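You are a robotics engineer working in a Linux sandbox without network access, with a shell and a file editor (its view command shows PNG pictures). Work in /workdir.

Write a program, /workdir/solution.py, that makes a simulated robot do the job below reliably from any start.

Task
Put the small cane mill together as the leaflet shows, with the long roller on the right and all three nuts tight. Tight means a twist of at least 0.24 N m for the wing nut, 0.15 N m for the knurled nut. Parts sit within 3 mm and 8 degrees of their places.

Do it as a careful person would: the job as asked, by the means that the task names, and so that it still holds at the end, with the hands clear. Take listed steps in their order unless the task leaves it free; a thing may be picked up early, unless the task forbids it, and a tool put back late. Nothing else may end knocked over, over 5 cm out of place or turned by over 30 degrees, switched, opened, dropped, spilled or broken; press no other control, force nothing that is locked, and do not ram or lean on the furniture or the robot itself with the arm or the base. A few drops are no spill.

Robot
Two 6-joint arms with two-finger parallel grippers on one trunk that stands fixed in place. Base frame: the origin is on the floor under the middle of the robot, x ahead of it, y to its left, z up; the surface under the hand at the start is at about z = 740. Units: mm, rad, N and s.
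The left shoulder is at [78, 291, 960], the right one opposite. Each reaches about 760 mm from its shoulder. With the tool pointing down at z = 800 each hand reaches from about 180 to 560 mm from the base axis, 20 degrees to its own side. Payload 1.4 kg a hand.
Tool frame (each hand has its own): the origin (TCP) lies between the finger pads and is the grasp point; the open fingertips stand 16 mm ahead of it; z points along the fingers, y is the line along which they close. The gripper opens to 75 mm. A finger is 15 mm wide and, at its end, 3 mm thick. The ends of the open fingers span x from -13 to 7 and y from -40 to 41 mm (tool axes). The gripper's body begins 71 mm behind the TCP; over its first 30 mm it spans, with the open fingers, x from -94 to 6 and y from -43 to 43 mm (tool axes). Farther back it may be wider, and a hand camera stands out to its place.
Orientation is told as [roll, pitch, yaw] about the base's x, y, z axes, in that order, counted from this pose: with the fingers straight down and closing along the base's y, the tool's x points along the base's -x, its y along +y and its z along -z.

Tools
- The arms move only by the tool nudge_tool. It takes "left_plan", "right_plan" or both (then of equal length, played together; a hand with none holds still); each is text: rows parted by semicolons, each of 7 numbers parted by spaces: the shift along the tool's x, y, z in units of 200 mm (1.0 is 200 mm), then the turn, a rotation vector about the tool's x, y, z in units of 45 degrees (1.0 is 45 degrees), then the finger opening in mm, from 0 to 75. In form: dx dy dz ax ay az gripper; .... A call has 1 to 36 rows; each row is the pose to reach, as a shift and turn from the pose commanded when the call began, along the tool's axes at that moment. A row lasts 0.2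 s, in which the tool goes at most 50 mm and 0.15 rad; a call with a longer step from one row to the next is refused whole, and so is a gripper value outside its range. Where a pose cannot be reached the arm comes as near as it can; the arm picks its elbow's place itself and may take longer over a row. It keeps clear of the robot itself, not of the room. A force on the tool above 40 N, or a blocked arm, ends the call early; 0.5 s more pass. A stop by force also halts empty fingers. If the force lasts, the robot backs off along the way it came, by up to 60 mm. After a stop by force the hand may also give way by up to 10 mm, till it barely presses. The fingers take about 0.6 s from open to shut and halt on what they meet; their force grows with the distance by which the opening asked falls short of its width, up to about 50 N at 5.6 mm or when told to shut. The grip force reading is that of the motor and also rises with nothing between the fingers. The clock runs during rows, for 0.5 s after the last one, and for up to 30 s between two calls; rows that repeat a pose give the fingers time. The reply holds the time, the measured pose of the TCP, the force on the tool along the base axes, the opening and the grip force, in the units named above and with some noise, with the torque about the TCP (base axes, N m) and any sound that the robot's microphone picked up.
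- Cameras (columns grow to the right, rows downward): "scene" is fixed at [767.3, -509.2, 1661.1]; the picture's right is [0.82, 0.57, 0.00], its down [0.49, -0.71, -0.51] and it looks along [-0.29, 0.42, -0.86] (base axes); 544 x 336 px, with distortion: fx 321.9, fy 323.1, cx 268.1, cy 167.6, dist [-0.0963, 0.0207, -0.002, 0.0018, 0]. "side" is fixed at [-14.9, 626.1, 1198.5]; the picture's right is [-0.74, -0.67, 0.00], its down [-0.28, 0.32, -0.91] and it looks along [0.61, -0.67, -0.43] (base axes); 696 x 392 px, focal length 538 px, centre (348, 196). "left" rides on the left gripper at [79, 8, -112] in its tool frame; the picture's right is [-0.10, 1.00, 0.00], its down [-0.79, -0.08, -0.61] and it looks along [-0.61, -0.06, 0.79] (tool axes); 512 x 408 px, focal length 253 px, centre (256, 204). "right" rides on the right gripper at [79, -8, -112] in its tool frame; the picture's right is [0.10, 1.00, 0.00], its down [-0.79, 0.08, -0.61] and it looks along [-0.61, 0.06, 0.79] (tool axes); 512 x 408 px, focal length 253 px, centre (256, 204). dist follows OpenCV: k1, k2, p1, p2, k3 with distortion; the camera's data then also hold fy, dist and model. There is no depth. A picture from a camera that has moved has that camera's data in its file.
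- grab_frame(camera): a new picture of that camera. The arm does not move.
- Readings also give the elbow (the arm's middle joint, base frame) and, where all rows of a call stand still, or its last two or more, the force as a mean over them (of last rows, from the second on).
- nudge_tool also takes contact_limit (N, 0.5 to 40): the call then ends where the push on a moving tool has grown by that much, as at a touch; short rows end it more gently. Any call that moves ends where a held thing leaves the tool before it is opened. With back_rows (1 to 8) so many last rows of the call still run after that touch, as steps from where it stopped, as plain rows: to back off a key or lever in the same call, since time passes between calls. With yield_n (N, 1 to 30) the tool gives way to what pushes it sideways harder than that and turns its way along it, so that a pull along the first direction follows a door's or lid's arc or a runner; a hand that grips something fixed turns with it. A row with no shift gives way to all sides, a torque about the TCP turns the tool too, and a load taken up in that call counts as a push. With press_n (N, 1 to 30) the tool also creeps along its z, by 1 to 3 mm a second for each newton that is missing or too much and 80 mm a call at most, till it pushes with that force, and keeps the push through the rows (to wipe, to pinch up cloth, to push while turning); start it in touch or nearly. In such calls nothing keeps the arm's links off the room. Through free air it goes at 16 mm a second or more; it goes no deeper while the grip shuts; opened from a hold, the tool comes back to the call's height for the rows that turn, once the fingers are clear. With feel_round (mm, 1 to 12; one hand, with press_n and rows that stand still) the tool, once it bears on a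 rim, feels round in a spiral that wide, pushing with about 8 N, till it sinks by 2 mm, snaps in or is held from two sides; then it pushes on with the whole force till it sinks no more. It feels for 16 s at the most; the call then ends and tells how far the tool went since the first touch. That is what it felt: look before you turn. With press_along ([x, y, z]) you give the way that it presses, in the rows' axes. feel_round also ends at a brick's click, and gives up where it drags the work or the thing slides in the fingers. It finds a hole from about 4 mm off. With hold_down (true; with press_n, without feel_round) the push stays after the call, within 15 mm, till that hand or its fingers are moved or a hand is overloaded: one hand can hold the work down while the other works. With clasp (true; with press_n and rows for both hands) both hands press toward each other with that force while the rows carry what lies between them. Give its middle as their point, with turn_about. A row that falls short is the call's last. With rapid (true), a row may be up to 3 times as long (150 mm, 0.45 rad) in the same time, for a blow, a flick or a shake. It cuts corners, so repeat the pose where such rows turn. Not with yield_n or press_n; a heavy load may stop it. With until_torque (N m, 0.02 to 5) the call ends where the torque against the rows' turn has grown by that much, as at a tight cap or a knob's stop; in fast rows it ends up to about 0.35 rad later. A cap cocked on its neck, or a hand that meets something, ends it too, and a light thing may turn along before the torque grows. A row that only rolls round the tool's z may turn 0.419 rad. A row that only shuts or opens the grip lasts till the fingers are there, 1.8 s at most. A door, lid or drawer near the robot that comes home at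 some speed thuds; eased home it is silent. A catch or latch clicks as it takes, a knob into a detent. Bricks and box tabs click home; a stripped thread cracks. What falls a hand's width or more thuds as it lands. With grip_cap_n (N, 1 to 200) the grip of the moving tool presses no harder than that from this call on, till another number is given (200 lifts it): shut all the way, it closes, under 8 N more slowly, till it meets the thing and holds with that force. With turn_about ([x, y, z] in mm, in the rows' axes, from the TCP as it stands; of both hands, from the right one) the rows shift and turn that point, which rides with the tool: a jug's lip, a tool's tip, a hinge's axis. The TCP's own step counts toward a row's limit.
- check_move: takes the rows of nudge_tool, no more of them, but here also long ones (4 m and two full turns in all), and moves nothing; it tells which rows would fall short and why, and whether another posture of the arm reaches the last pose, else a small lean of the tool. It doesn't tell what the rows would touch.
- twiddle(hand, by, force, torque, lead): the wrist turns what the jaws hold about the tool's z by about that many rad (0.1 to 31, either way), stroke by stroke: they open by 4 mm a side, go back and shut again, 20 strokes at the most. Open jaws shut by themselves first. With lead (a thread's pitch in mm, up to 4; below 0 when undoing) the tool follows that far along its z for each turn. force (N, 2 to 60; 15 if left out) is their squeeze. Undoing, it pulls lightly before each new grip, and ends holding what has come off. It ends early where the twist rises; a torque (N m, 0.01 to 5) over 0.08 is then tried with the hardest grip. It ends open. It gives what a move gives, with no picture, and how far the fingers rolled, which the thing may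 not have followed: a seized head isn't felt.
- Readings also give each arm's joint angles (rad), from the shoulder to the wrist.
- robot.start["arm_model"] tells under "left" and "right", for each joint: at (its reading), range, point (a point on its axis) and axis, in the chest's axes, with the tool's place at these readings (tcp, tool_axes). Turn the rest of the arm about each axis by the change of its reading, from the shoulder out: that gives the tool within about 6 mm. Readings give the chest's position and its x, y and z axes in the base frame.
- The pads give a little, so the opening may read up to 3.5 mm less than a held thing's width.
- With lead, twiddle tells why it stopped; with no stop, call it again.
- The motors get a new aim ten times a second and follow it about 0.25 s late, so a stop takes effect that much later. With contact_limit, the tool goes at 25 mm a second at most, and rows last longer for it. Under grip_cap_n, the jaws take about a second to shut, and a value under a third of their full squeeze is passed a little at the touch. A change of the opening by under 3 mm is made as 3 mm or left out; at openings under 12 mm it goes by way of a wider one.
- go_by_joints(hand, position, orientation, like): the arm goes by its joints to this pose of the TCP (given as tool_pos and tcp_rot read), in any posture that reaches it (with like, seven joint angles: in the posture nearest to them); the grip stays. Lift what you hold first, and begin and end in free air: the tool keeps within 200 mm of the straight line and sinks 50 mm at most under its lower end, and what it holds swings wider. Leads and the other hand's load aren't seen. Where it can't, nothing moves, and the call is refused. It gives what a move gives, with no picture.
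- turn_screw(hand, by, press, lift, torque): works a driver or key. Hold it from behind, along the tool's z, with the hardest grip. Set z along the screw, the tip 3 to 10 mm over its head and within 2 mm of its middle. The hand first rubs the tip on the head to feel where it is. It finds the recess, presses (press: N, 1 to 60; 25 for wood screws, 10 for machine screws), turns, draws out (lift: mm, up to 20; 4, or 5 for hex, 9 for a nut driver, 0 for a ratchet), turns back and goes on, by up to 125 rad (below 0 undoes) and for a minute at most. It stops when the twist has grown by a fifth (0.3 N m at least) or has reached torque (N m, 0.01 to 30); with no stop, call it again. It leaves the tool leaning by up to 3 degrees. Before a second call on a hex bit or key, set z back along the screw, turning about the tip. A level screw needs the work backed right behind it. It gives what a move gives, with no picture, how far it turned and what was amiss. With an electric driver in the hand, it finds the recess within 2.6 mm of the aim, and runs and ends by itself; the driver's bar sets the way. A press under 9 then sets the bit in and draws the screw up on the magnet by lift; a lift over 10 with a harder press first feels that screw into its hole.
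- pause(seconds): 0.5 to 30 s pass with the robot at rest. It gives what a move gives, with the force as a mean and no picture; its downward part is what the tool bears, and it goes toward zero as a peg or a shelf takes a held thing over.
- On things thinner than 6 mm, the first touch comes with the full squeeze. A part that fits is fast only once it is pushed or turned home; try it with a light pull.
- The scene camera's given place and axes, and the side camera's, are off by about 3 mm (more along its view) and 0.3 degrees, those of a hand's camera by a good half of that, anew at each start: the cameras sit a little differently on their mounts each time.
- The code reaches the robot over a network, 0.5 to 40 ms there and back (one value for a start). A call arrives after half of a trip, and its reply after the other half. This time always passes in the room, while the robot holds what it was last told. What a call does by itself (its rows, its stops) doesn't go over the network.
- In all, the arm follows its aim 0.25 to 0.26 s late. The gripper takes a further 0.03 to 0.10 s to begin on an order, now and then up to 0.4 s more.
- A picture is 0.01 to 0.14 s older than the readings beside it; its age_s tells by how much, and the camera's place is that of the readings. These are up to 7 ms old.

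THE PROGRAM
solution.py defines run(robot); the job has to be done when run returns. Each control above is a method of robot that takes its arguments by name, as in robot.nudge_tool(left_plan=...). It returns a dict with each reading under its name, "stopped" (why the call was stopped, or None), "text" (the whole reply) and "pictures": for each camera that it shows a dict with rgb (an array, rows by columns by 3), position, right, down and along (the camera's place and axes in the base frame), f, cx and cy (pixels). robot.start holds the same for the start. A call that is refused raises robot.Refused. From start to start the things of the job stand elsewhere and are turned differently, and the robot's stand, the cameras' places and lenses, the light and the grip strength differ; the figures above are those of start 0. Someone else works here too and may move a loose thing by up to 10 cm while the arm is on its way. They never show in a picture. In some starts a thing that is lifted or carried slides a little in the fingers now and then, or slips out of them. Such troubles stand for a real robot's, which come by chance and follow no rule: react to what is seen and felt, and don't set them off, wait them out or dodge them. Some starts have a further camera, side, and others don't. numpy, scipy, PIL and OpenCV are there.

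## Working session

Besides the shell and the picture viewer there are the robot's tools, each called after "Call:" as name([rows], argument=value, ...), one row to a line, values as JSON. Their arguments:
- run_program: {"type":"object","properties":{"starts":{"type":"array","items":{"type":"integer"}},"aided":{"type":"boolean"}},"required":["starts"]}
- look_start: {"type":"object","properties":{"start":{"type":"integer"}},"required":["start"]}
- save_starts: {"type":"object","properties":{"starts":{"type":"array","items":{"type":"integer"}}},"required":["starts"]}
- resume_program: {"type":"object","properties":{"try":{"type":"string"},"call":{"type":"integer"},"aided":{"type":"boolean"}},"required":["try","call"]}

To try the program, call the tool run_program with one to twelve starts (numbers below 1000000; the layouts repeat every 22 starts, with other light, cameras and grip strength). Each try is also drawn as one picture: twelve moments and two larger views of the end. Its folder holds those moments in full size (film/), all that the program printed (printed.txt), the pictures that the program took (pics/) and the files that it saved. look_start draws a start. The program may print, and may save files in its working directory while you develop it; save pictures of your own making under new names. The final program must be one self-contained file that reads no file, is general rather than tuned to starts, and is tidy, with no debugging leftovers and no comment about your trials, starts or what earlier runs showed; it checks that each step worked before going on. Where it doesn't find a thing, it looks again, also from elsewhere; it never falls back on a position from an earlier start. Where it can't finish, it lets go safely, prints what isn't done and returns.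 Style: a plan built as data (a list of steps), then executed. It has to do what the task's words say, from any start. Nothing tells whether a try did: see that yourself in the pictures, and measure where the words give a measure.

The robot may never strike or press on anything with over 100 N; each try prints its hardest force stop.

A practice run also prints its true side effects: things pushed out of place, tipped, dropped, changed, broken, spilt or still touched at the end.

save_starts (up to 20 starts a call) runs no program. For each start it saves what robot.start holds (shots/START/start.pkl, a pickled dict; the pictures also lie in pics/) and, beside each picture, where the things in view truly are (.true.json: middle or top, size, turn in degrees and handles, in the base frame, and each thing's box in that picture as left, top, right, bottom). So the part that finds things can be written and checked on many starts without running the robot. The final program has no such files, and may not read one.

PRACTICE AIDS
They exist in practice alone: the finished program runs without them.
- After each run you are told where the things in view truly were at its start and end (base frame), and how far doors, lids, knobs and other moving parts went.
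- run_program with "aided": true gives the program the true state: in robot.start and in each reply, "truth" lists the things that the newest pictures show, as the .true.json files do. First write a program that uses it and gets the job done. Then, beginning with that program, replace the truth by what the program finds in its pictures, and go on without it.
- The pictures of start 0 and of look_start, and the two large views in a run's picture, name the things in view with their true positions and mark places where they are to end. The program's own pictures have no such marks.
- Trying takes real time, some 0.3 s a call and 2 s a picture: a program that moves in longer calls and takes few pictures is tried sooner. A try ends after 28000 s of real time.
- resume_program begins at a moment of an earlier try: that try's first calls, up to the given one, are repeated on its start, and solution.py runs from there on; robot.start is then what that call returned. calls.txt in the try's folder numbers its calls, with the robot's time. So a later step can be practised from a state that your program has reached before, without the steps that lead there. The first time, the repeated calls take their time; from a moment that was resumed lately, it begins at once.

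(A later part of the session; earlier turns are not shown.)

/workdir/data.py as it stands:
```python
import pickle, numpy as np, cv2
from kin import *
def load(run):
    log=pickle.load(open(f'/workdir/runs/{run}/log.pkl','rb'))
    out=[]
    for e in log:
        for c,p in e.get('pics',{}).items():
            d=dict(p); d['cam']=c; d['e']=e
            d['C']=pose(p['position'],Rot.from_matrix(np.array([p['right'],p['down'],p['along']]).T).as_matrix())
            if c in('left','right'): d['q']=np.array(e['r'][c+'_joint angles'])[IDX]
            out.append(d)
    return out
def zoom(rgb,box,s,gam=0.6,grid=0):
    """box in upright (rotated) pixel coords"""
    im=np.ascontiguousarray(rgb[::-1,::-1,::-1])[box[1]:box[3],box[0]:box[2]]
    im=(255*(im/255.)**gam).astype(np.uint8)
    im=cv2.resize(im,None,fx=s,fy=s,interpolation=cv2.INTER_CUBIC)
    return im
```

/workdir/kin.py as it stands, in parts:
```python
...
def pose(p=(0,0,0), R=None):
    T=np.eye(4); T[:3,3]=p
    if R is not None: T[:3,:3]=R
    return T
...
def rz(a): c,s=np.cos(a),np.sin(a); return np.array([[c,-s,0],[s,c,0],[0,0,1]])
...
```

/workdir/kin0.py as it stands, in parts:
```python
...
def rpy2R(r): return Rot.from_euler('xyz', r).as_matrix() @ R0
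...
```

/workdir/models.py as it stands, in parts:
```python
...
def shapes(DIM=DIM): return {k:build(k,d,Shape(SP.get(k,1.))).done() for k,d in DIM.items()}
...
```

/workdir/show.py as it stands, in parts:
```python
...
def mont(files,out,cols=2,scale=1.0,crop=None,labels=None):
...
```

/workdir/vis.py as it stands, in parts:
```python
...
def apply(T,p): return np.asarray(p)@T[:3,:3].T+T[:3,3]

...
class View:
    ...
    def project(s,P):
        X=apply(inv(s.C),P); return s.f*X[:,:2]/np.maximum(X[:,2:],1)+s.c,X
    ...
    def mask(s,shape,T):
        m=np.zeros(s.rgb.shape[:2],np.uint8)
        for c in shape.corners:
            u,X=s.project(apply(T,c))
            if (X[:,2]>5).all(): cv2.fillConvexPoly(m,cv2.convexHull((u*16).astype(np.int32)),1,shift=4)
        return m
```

View /workdir/v/a.png

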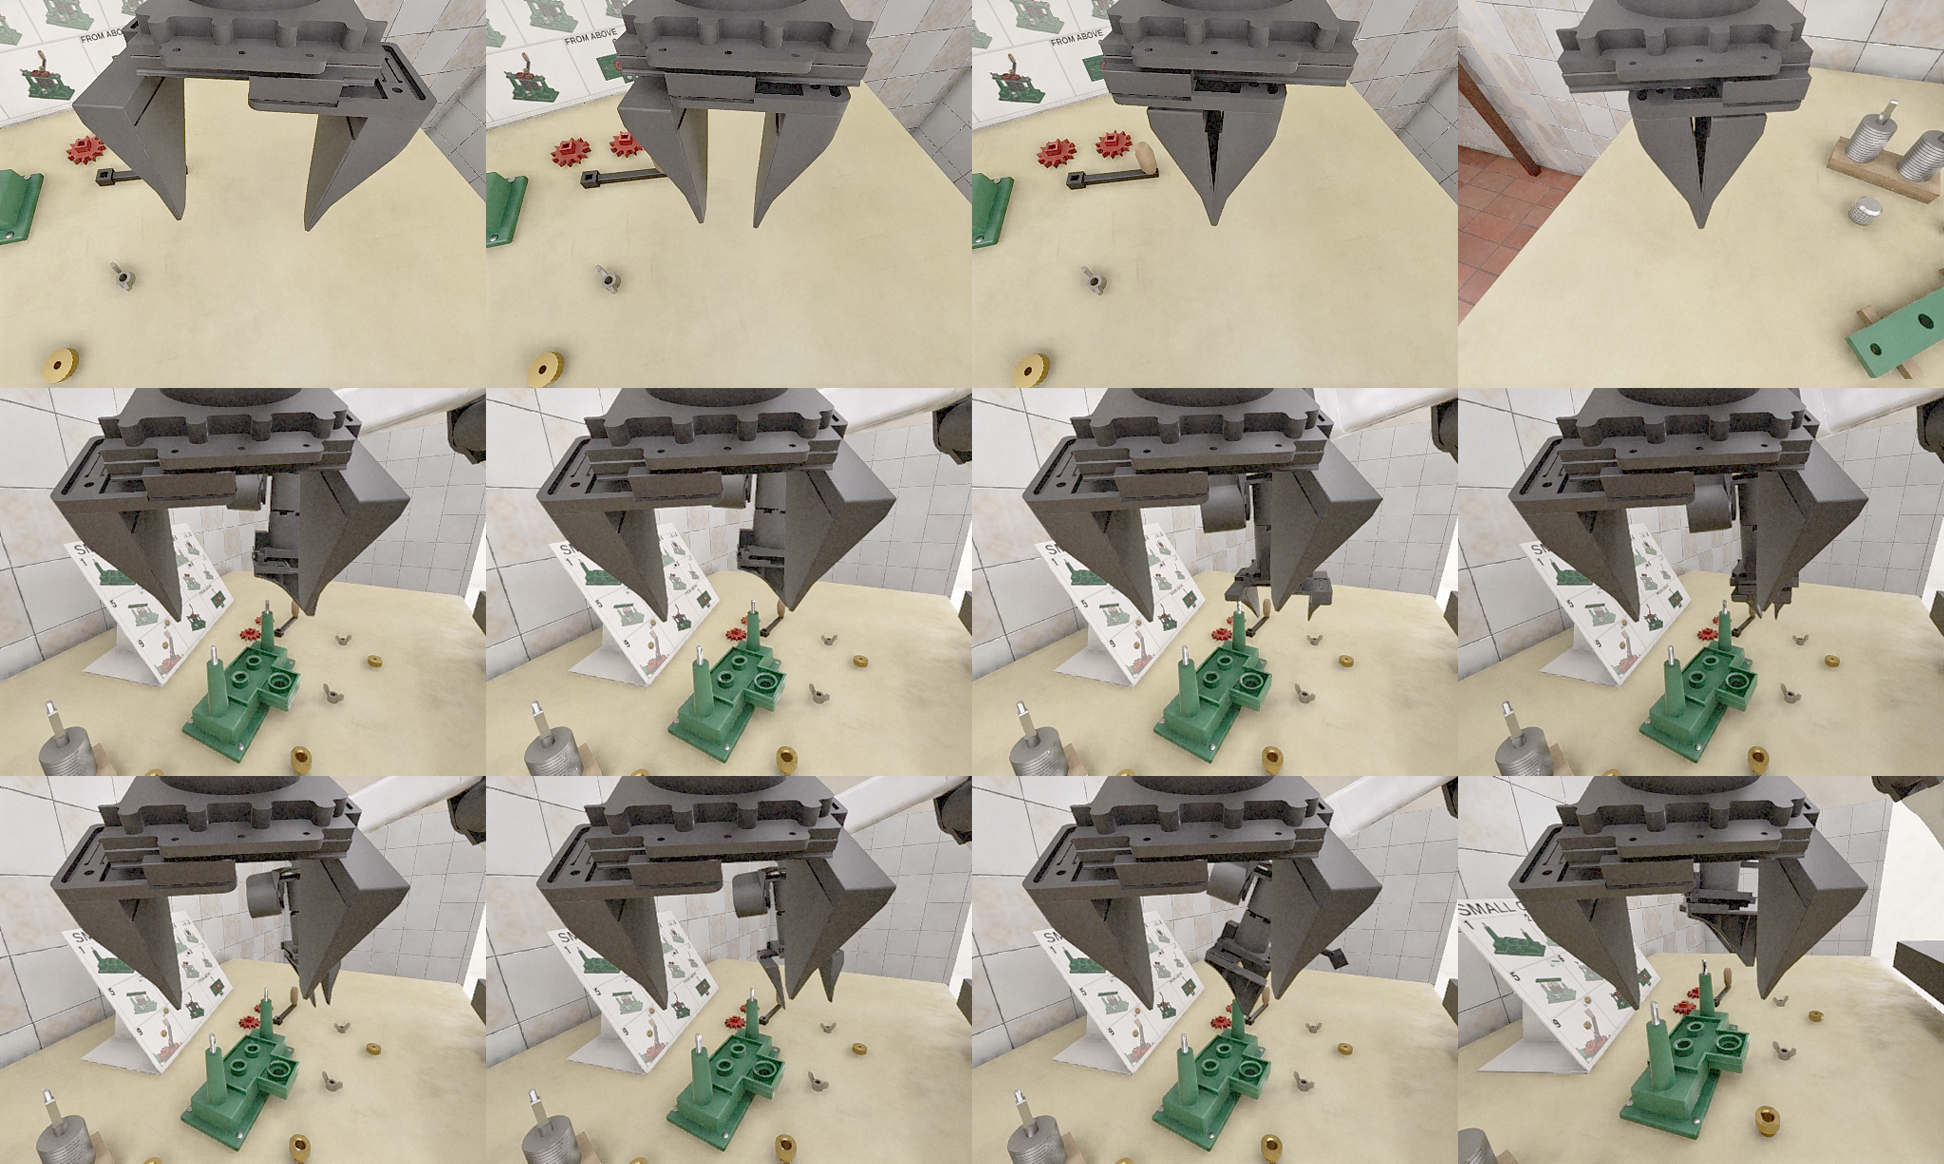

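```bash
cd /workdir; cat > grip1.py <<'E'
from data import *; from show import mont; from models import *
import pickle
def cam(p): return pose(p['position'],Rot.from_matrix(np.array([p['right'],p['down'],p['along']]).T).as_matrix())
def tile(p,T,extra=None,sz=480):
    v=View(p,cam(p)); u,X=v.project(apply(T,np.array([[-10,0,-70.]]))); h=125*v.f/X[0,2]; s=sz/2/h
    A=np.array([[s,0,sz/2-s*u[0,0]],[0,s,sz/2-s*u[0,1]]])
    im=cv2.warpAffine((255*(p['rgb'][:,:,::-1]/255.)**.42).astype(np.uint8),A,(sz,sz),flags=cv2.INTER_CUBIC)
    for c in extra or []:
        w=v.project(apply(T,c))[0]@A[:,:2].T+A[:,2]
        cv2.polylines(im,[cv2.convexHull((w*16).astype(np.int32))],True,(255,0,255),1,cv2.LINE_AA,4)
    return im
def views():
    out=[]
    for s in (0,9,11,8,1,5,13,21):
        d=pickle.load(open(f'shots/{s}/start.pkl','rb'))
        out.append((d['pictures']['side'],pose(d['left_tool_pos'],rpy2R(d['left_tcp_rot'])),75))
    P=load('008_start0')
    for i in (18,22,26,38):
        r=P[i]['e']['r']; out.append((P[i],pose(r['right_tool_pos'],rpy2R(r['right_tcp_rot'])),r['right_opening']))
    return out
if __name__=='__main__':
    mont([tile(p,T) for p,T,g in views()],'v/a.png',4)
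E
python3 grip1.py
```

```text
(no output)
```

View /workdir/v/a.png

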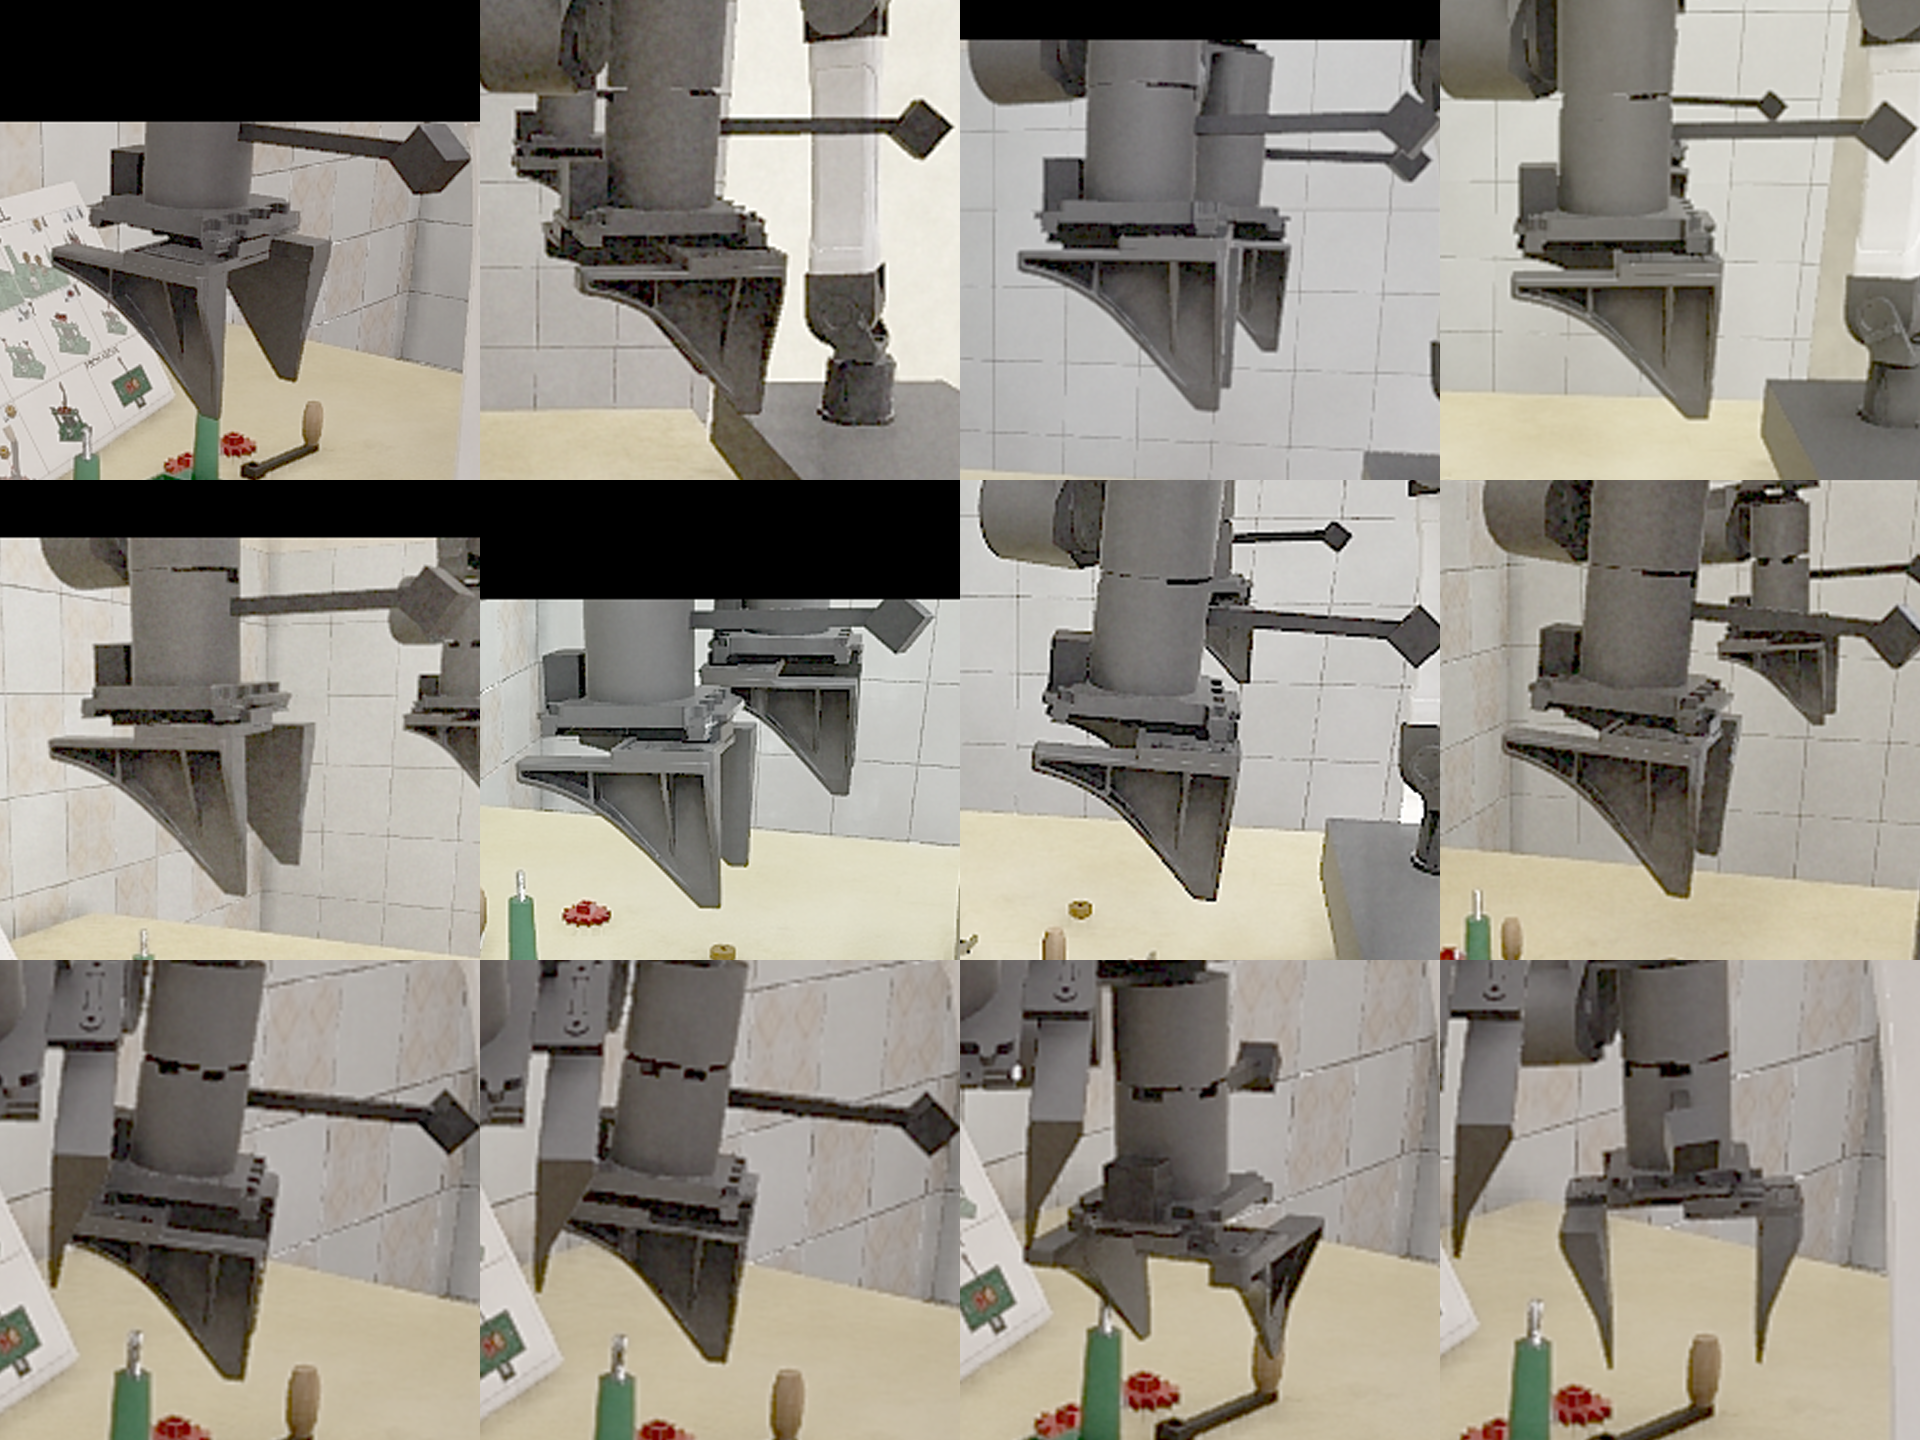

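```bash
cd /workdir
cat > mills.py <<'E'
import os; os.environ['OPENBLAS_NUM_THREADS']='1'
from data import *; from models import *; from show import mont
from scipy.optimize import minimize
D,things,Cs=pickle.load(open('cal.pkl','rb')); S=shapes(D)
def cam(p): return pose(p['position'],Rot.from_matrix(np.array([p['right'],p['down'],p['along']]).T).as_matrix())
out={}
for s in range(24):
    p=dict(pickle.load(open(f'shots/{s}/start.pkl','rb'))['pictures']['scene'])
    Km=np.array([[p['f'],0,p['cx']],[0,p['fy'],p['cy']],[0,0,1]]); K2=Km.copy(); K2[1,1]=p['f']
    p['rgb']=cv2.undistort(p['rgb'],Km,p['dist'],None,K2); v=View(p,cam(p))
    g=((v.img[...,1]-v.img[...,0]>12)&(v.img[...,1]-v.img[...,2]>4)).astype(np.float32)*2-1; g=cv2.GaussianBlur(g,(0,0),.7)
    f=lambda x: -(v.mask(S['base'],pose([x[0],x[1],740],rz(x[2]/100)))*g).sum()
    x=min(([x,y,a] for x in (500,520,540,560) for y in range(-160,40,20) for a in (-15,0,15)),key=f)
    x=minimize(f,x,method='Nelder-Mead',options=dict(initial_simplex=np.r_[[x],x+np.eye(3)*8])).x
    M=pose([x[0],x[1],740],rz(x[2]/100)); out[s]=M
    r=lambda y,sg: int(np.hypot(*(apply(M,[0,y,0])[:2]-[60,300*sg])))
    print(s,x[:2].round(),round(x[2]*.573),'L: studL %d bossL %d bossR %d | R: studL %d bossL %d bossR %d studR %d'%(r(85,1),r(24,1),r(-24,1),r(85,-1),r(24,-1),r(-24,-1),r(-85,-1)))
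pickle.dump(out,open('mills.pkl','wb'))
# leaflet, rectified
ims=[]
for i,q in ((11,[(190,465),(1,1),(1,1),(1,1)]),):
    pass
im=cv2.rotate(cv2.imread('runs/003_start0/pics/013_right.png'),cv2.ROTATE_180)
src=np.float32([(1440-1024,872-576),(1683-1024,866-576),(1689-1024,1016-576),(1437-1024,1032-576)])/2+[0,120]
im=(255*(im/255.)**.55).astype(np.uint8)
a=cv2.warpPerspective(im,cv2.getPerspectiveTransform(np.float32(src),np.float32([(0,0),(900,0),(900,800),(0,800)])),(900,800),flags=cv2.INTER_CUBIC)
cv2.imwrite('v/a.png',a)
E
python3 mills.py
```

```text
0 [531. -53.] 2 L: studL 539 bossL 573 bossR 604 | R: studL 573 bossL 542 bossR 522 studR 501
1 [536. -50.] 0 L: studL 544 bossL 576 bossR 605 | R: studL 581 bossL 548 bossR 526 studR 503
2 [532. -54.] 0 L: studL 543 bossL 576 bossR 604 | R: studL 577 bossL 544 bossR 521 studR 498
3 [530. -47.] -1 L: studL 539 bossL 570 bossR 598 | R: studL 579 bossL 545 bossR 521 studR 497
4 [533. -52.] 0 L: studL 542 bossL 575 bossR 604 | R: studL 578 bossL 545 bossR 523 studR 500
5 [539. -46.] 0 L: studL 545 bossL 577 bossR 605 | R: studL 586 bossL 553 bossR 531 studR 507
6 [ 535. -141.] 0 L: studL 593 bossL 632 bossR 664 | R: studL 534 bossL 509 bossR 493 studR 480
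7 [537. -58.] 0 L: studL 549 bossL 582 bossR 610 | R: studL 578 bossL 545 bossR 524 studR 501
8 [536. -49.] -1 L: studL 545 bossL 576 bossR 604 | R: studL 583 bossL 549 bossR 526 studR 502
9 [537. -45.] 1 L: studL 541 bossL 574 bossR 603 | R: studL 583 bossL 551 bossR 530 studR 508
10 [529. -56.] 0 L: studL 540 bossL 574 bossR 603 | R: studL 571 bossL 539 bossR 517 studR 495
11 [543. -39.] 0 L: studL 545 bossL 576 bossR 604 | R: studL 594 bossL 560 bossR 537 studR 513
12 [534. -57.] 1 L: studL 545 bossL 579 bossR 608 | R: studL 575 bossL 543 bossR 522 studR 500
13 [532. -47.] 0 L: studL 539 bossL 571 bossR 599 | R: studL 580 bossL 547 bossR 524 studR 500
14 [528. -57.] -3 L: studL 545 bossL 575 bossR 602 | R: studL 575 bossL 540 bossR 516 studR 490
15 [537. -59.] 1 L: studL 549 bossL 582 bossR 611 | R: studL 577 bossL 545 bossR 524 studR 502
16 [538. -41.] 1 L: studL 539 bossL 572 bossR 601 | R: studL 586 bossL 554 bossR 532 studR 510
17 [527. -51.] -1 L: studL 537 bossL 570 bossR 598 | R: studL 574 bossL 541 bossR 517 studR 493
18 [531. -57.] 0 L: studL 543 bossL 576 bossR 605 | R: studL 574 bossL 541 bossR 519 studR 497
19 [510. -13.] -20 L: studL 533 bossL 542 bossR 554 | R: studL 603 bossL 553 bossR 514 studR 468
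20 [526. -44.] 1 L: studL 531 bossL 564 bossR 593 | R: studL 576 bossL 543 bossR 520 studR 497
21 [534. -55.] 1 L: studL 544 bossL 577 bossR 607 | R: studL 577 bossL 545 bossR 523 studR 501
22 [534. -39.] 5 L: studL 531 bossL 567 bossR 598 | R: studL 580 bossL 551 bossR 531 studR 512
23 [540. -46.] 1 L: studL 545 bossL 577 bossR 606 | R: studL 586 bossL 554 bossR 532 studR 510
```

View /workdir/v/a.png

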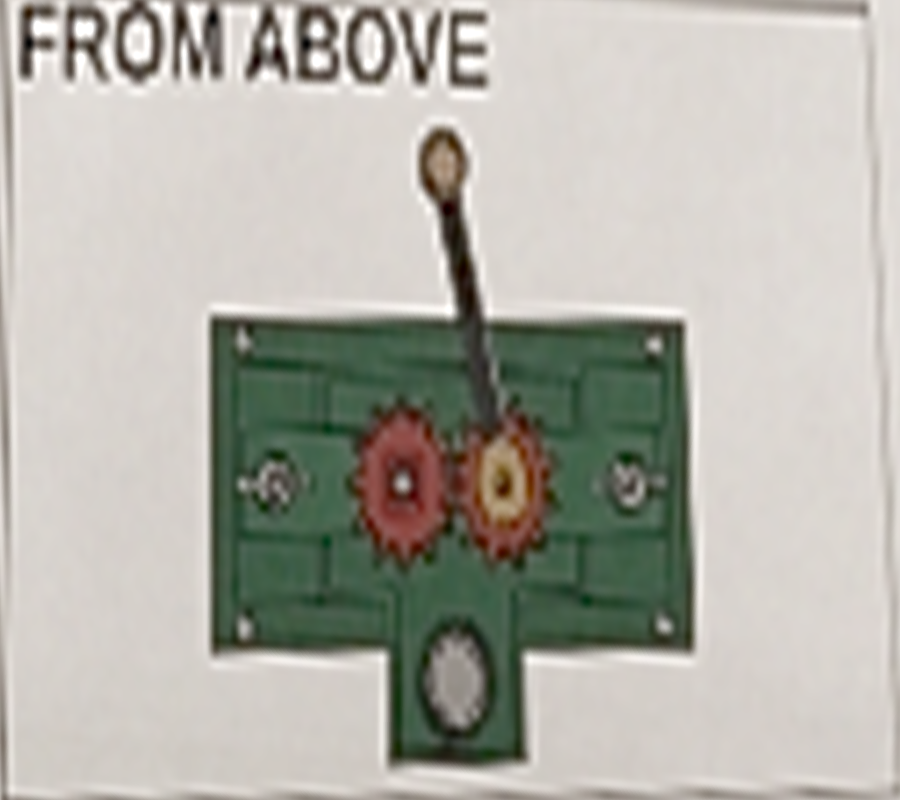

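```bash
cd /workdir && ls -la && cat kin.py && cat rob.py
```

```text
total 152
drwxr-xr-x  8 agent agent  4096 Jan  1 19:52 .
drwxr-xr-x 22 root  root   4096 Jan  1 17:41 ..
-rw-r--r--  1 agent agent 14522 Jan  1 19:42 Cs.pkl
drwxr-xr-x  2 agent agent  4096 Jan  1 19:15 __pycache__
-rw-r--r--  1 agent agent 18506 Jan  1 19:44 cal.pkl
-rw-r--r--  1 agent agent  3114 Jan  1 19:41 cal1.py
-rw-r--r--  1 agent agent  3389 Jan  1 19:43 cal2.py
-rw-r--r--  1 agent agent   774 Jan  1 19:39 data.py
-rw-r--r--  1 agent agent  2058 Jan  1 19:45 err1.py
-rw-r--r--  1 agent agent   526 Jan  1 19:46 err2.py
-rw-r--r--  1 agent agent  2508 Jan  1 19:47 err3.py
-rw-r--r--  1 agent agent  1161 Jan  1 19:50 grip1.py
-rw-r--r--  1 agent agent  2495 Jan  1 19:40 init_base.py
-rw-r--r--  1 agent agent  2328 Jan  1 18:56 kin.py
-rw-r--r--  1 agent agent  1025 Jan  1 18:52 kin0.py
-rw-r--r--  1 agent agent  4010 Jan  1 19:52 mills.pkl
-rw-r--r--  1 agent agent  1839 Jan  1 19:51 mills.py
-rw-r--r--  1 agent agent  4398 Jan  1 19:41 models.py
drwxr-xr-x  2 agent agent  4096 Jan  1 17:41 pics
-rw-r--r--  1 agent agent  2276 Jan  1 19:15 rob.py
drwxr-xr-x  8 agent agent  4096 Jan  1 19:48 runs
drwxr-xr-x 42 agent agent  4096 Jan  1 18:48 shots
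-rw-r--r--  1 agent agent   765 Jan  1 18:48 show.py
-rw-r--r--  1 agent agent   733 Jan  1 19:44 showcal.py
-rw-r--r--  1 agent agent   937 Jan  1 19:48 solution.py
drwxr-xr-x  3 agent agent  4096 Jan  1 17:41 start0
drwxr-xr-x  2 agent agent  4096 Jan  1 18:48 v
-rw-r--r--  1 agent agent  6698 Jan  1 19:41 vis.py
import numpy as np
from scipy.spatial.transform import Rotation as Rot
FINGERS_DOWN = np.diag([-1., 1., -1.])
def rpy2R(r): return Rot.from_euler('xyz', r).as_matrix() @ FINGERS_DOWN
def R2rpy(R): return Rot.from_matrix(R @ FINGERS_DOWN).as_euler('xyz')
def rotv(v): return Rot.from_rotvec(v).as_matrix()
def logR(R): return Rot.from_matrix(R).as_rotvec()
def pose(p=(0,0,0), R=None):
    T=np.eye(4); T[:3,3]=p
    if R is not None: T[:3,:3]=R
    return T
def inv(T):
    return pose(-T[:3,:3].T@T[:3,3], T[:3,:3].T)
def rx(a): c,s=np.cos(a),np.sin(a); return np.array([[1,0,0],[0,c,-s],[0,s,c]])
def ry(a): c,s=np.cos(a),np.sin(a); return np.array([[c,0,s],[0,1,0],[-s,0,c]])
def rz(a): c,s=np.cos(a),np.sin(a); return np.array([[c,-s,0],[s,c,0],[0,0,1]])
H=np.pi/2
LO=np.array([-2.58309,-1.53589,0.03491,-1.53589,0.03491,-2.05949]); HI=np.array([3.01942,2.05949,3.05433,1.53589,3.10669,2.05949])
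IDX=[0,1,3,4,5,6]
class Kin:
    def __init__(s, side):
        s.sg = 1. if side=='right' else -1.
        s.foot=np.array([60.,-300*s.sg,960.])
    def chain(s,q):
        g=s.sg
        R1=rz(g*q[0]); p2=s.foot+R1@[20,0,0]
        R2=R1@ry(q[1]); p3=p2+R2@[0,0,264]
        R3=R2@ry(q[2]-H); p4=p3+R3@[245,0,60]
        R4=R3@ry(q[3]-H); p5=p4+R4@[0,0,-74]
        R5=R4@rx(-g*(q[4]-H)); R6=R5@rz(-g*q[5])
        p=p5+R6@[-44,0,-166.3]
        P=np.array([s.foot,p2,p3,p4,p5,p5]); A=np.array([[0,0,g],R1[:,1],R1[:,1],R1[:,1],-g*R4[:,0],-g*R5[:,2]])
        return pose(p,R6@FINGERS_DOWN),P,A
    def fk(s,q): return s.chain(q)[0]
    def jac(s,q):
        T,P,A=s.chain(q)
        return np.vstack([np.cross(A,T[:3,3]-P).T,A.T])
    def ik(s,T):
        """returns q, and reach margin in mm (negative = out of reach)"""
        g=s.sg; R6=T[:3,:3]@FINGERS_DOWN
        w=T[:3,3]-R6@[-44,0,-166.3]-s.foot
        a=np.arctan2(w[1],w[0]); M=rz(-a)@R6
        b=np.arcsin(np.clip(-M[1,2],-1,1)); pit=np.arctan2(M[0,2],M[2,2]); c=np.arctan2(M[1,0],M[1,1])
        x=np.hypot(w[0],w[1])-20+74*np.sin(pit); z=w[2]+74*np.cos(pit)
        L1,L2=264.,np.hypot(245,60); d=np.hypot(x,z)
        e=np.arccos(np.clip((d*d-L1*L1-L2*L2)/(2*L1*L2),-1,1))
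        q2=np.arctan2(x,z)-np.arctan2(L2*np.sin(e),L1+L2*np.cos(e))
        q3=e+np.arctan2(60,245)
        q4=pit-q2-q3+2*H
        return np.array([g*a,q2,q3,q4,H-g*b,-g*c]), L1+L2-d
import numpy as np, pickle
from kin import *
def tool_rot(head,tilt,roll=0.): return rz(head)@ry(-tilt)@rz(roll)@FINGERS_DOWN
class Arm:
    def __init__(s, robot, side, log):
        s.robot, s.side, s.log = robot, side, log
        s.K=Kin(side); s.g=75; s.take(robot.start); s.cmd=s.T.copy()
    def take(s,r):
        s.r=r; s.q=np.array(r[s.side+'_joint angles'])[IDX]; s.T=pose(r[s.side+'_tool_pos'],rpy2R(r[s.side+'_tcp_rot']))
    def rec(s,r,kind):
        s.take(r); s.log.append(dict(kind=kind,side=s.side,cmd=s.cmd.copy(),g=s.g,r={k:v for k,v in r.items() if k!='pictures'})); return r
    def jump(s,T):
        q,m=s.K.ik(T); like=np.zeros(7); like[IDX]=q
        r=s.robot.go_by_joints(hand=s.side,position=[float(x) for x in T[:3,3]],orientation=[float(x) for x in R2rpy(T[:3,:3])],like=[float(x) for x in like])
        s.cmd=T.copy(); return s.rec(r,'jump')
    def rows(s,Ts,g=None,**kw):
        if g is not None: s.g=g
        I=inv(s.cmd); out=[]
        for T in Ts:
            D=I@T; out.append(' '.join('%.6f'%v for v in np.r_[D[:3,3]/200,logR(D[:3,:3])/(np.pi/4),s.g]))
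        r=s.robot.nudge_tool(**{s.side+'_plan':';'.join(out)},**kw)
        s.cmd=Ts[-1].copy(); return s.rec(r,'rows')
    def line(s,T,g=None,step=30,astep=.1,hold=2,**kw):
        d=T[:3,3]-s.cmd[:3,3]; w=logR(T[:3,:3]@s.cmd[:3,:3].T)
        n=max(1,int(np.ceil(max(np.linalg.norm(d)/step,np.linalg.norm(w)/astep))))
        Ts=[pose(s.cmd[:3,3]+d*k/n,rotv(w*k/n)@s.cmd[:3,:3]) for k in range(1,n+1)]+[T]*hold
        while Ts:
            r=s.rows(Ts[:36],g,**kw); Ts=Ts[36:]
        return r
    def joints(s,q,n=2,hold=2,**kw):
        q0=s.K.ik(s.cmd)[0]
        return s.rows([s.K.fk(q0+(q-q0)*min(k,n)/n) for k in range(1,n+1+hold)],**kw)
    def shot(s,cam=None):
        cam=cam or s.side
        r=s.robot.grab_frame(camera=cam); s.log[-1].setdefault('pics',{})[cam]=r['pictures'][cam]; s.log[-1]['truth']=r.get('truth'); return r['pictures'][cam]
    def reach(s,p,head=None,tmin=0.,margin=10):
        p=np.array(p,float)
        if head is None: head=np.arctan2(*(p-s.K.foot)[1::-1])
        for t in np.radians(np.arange(tmin,70)):
            T=pose(p,tool_rot(head,t)); q,m=s.K.ik(T)
            if m>margin and (q>LO+.04).all() and (q<HI-.04).all(): return T
```

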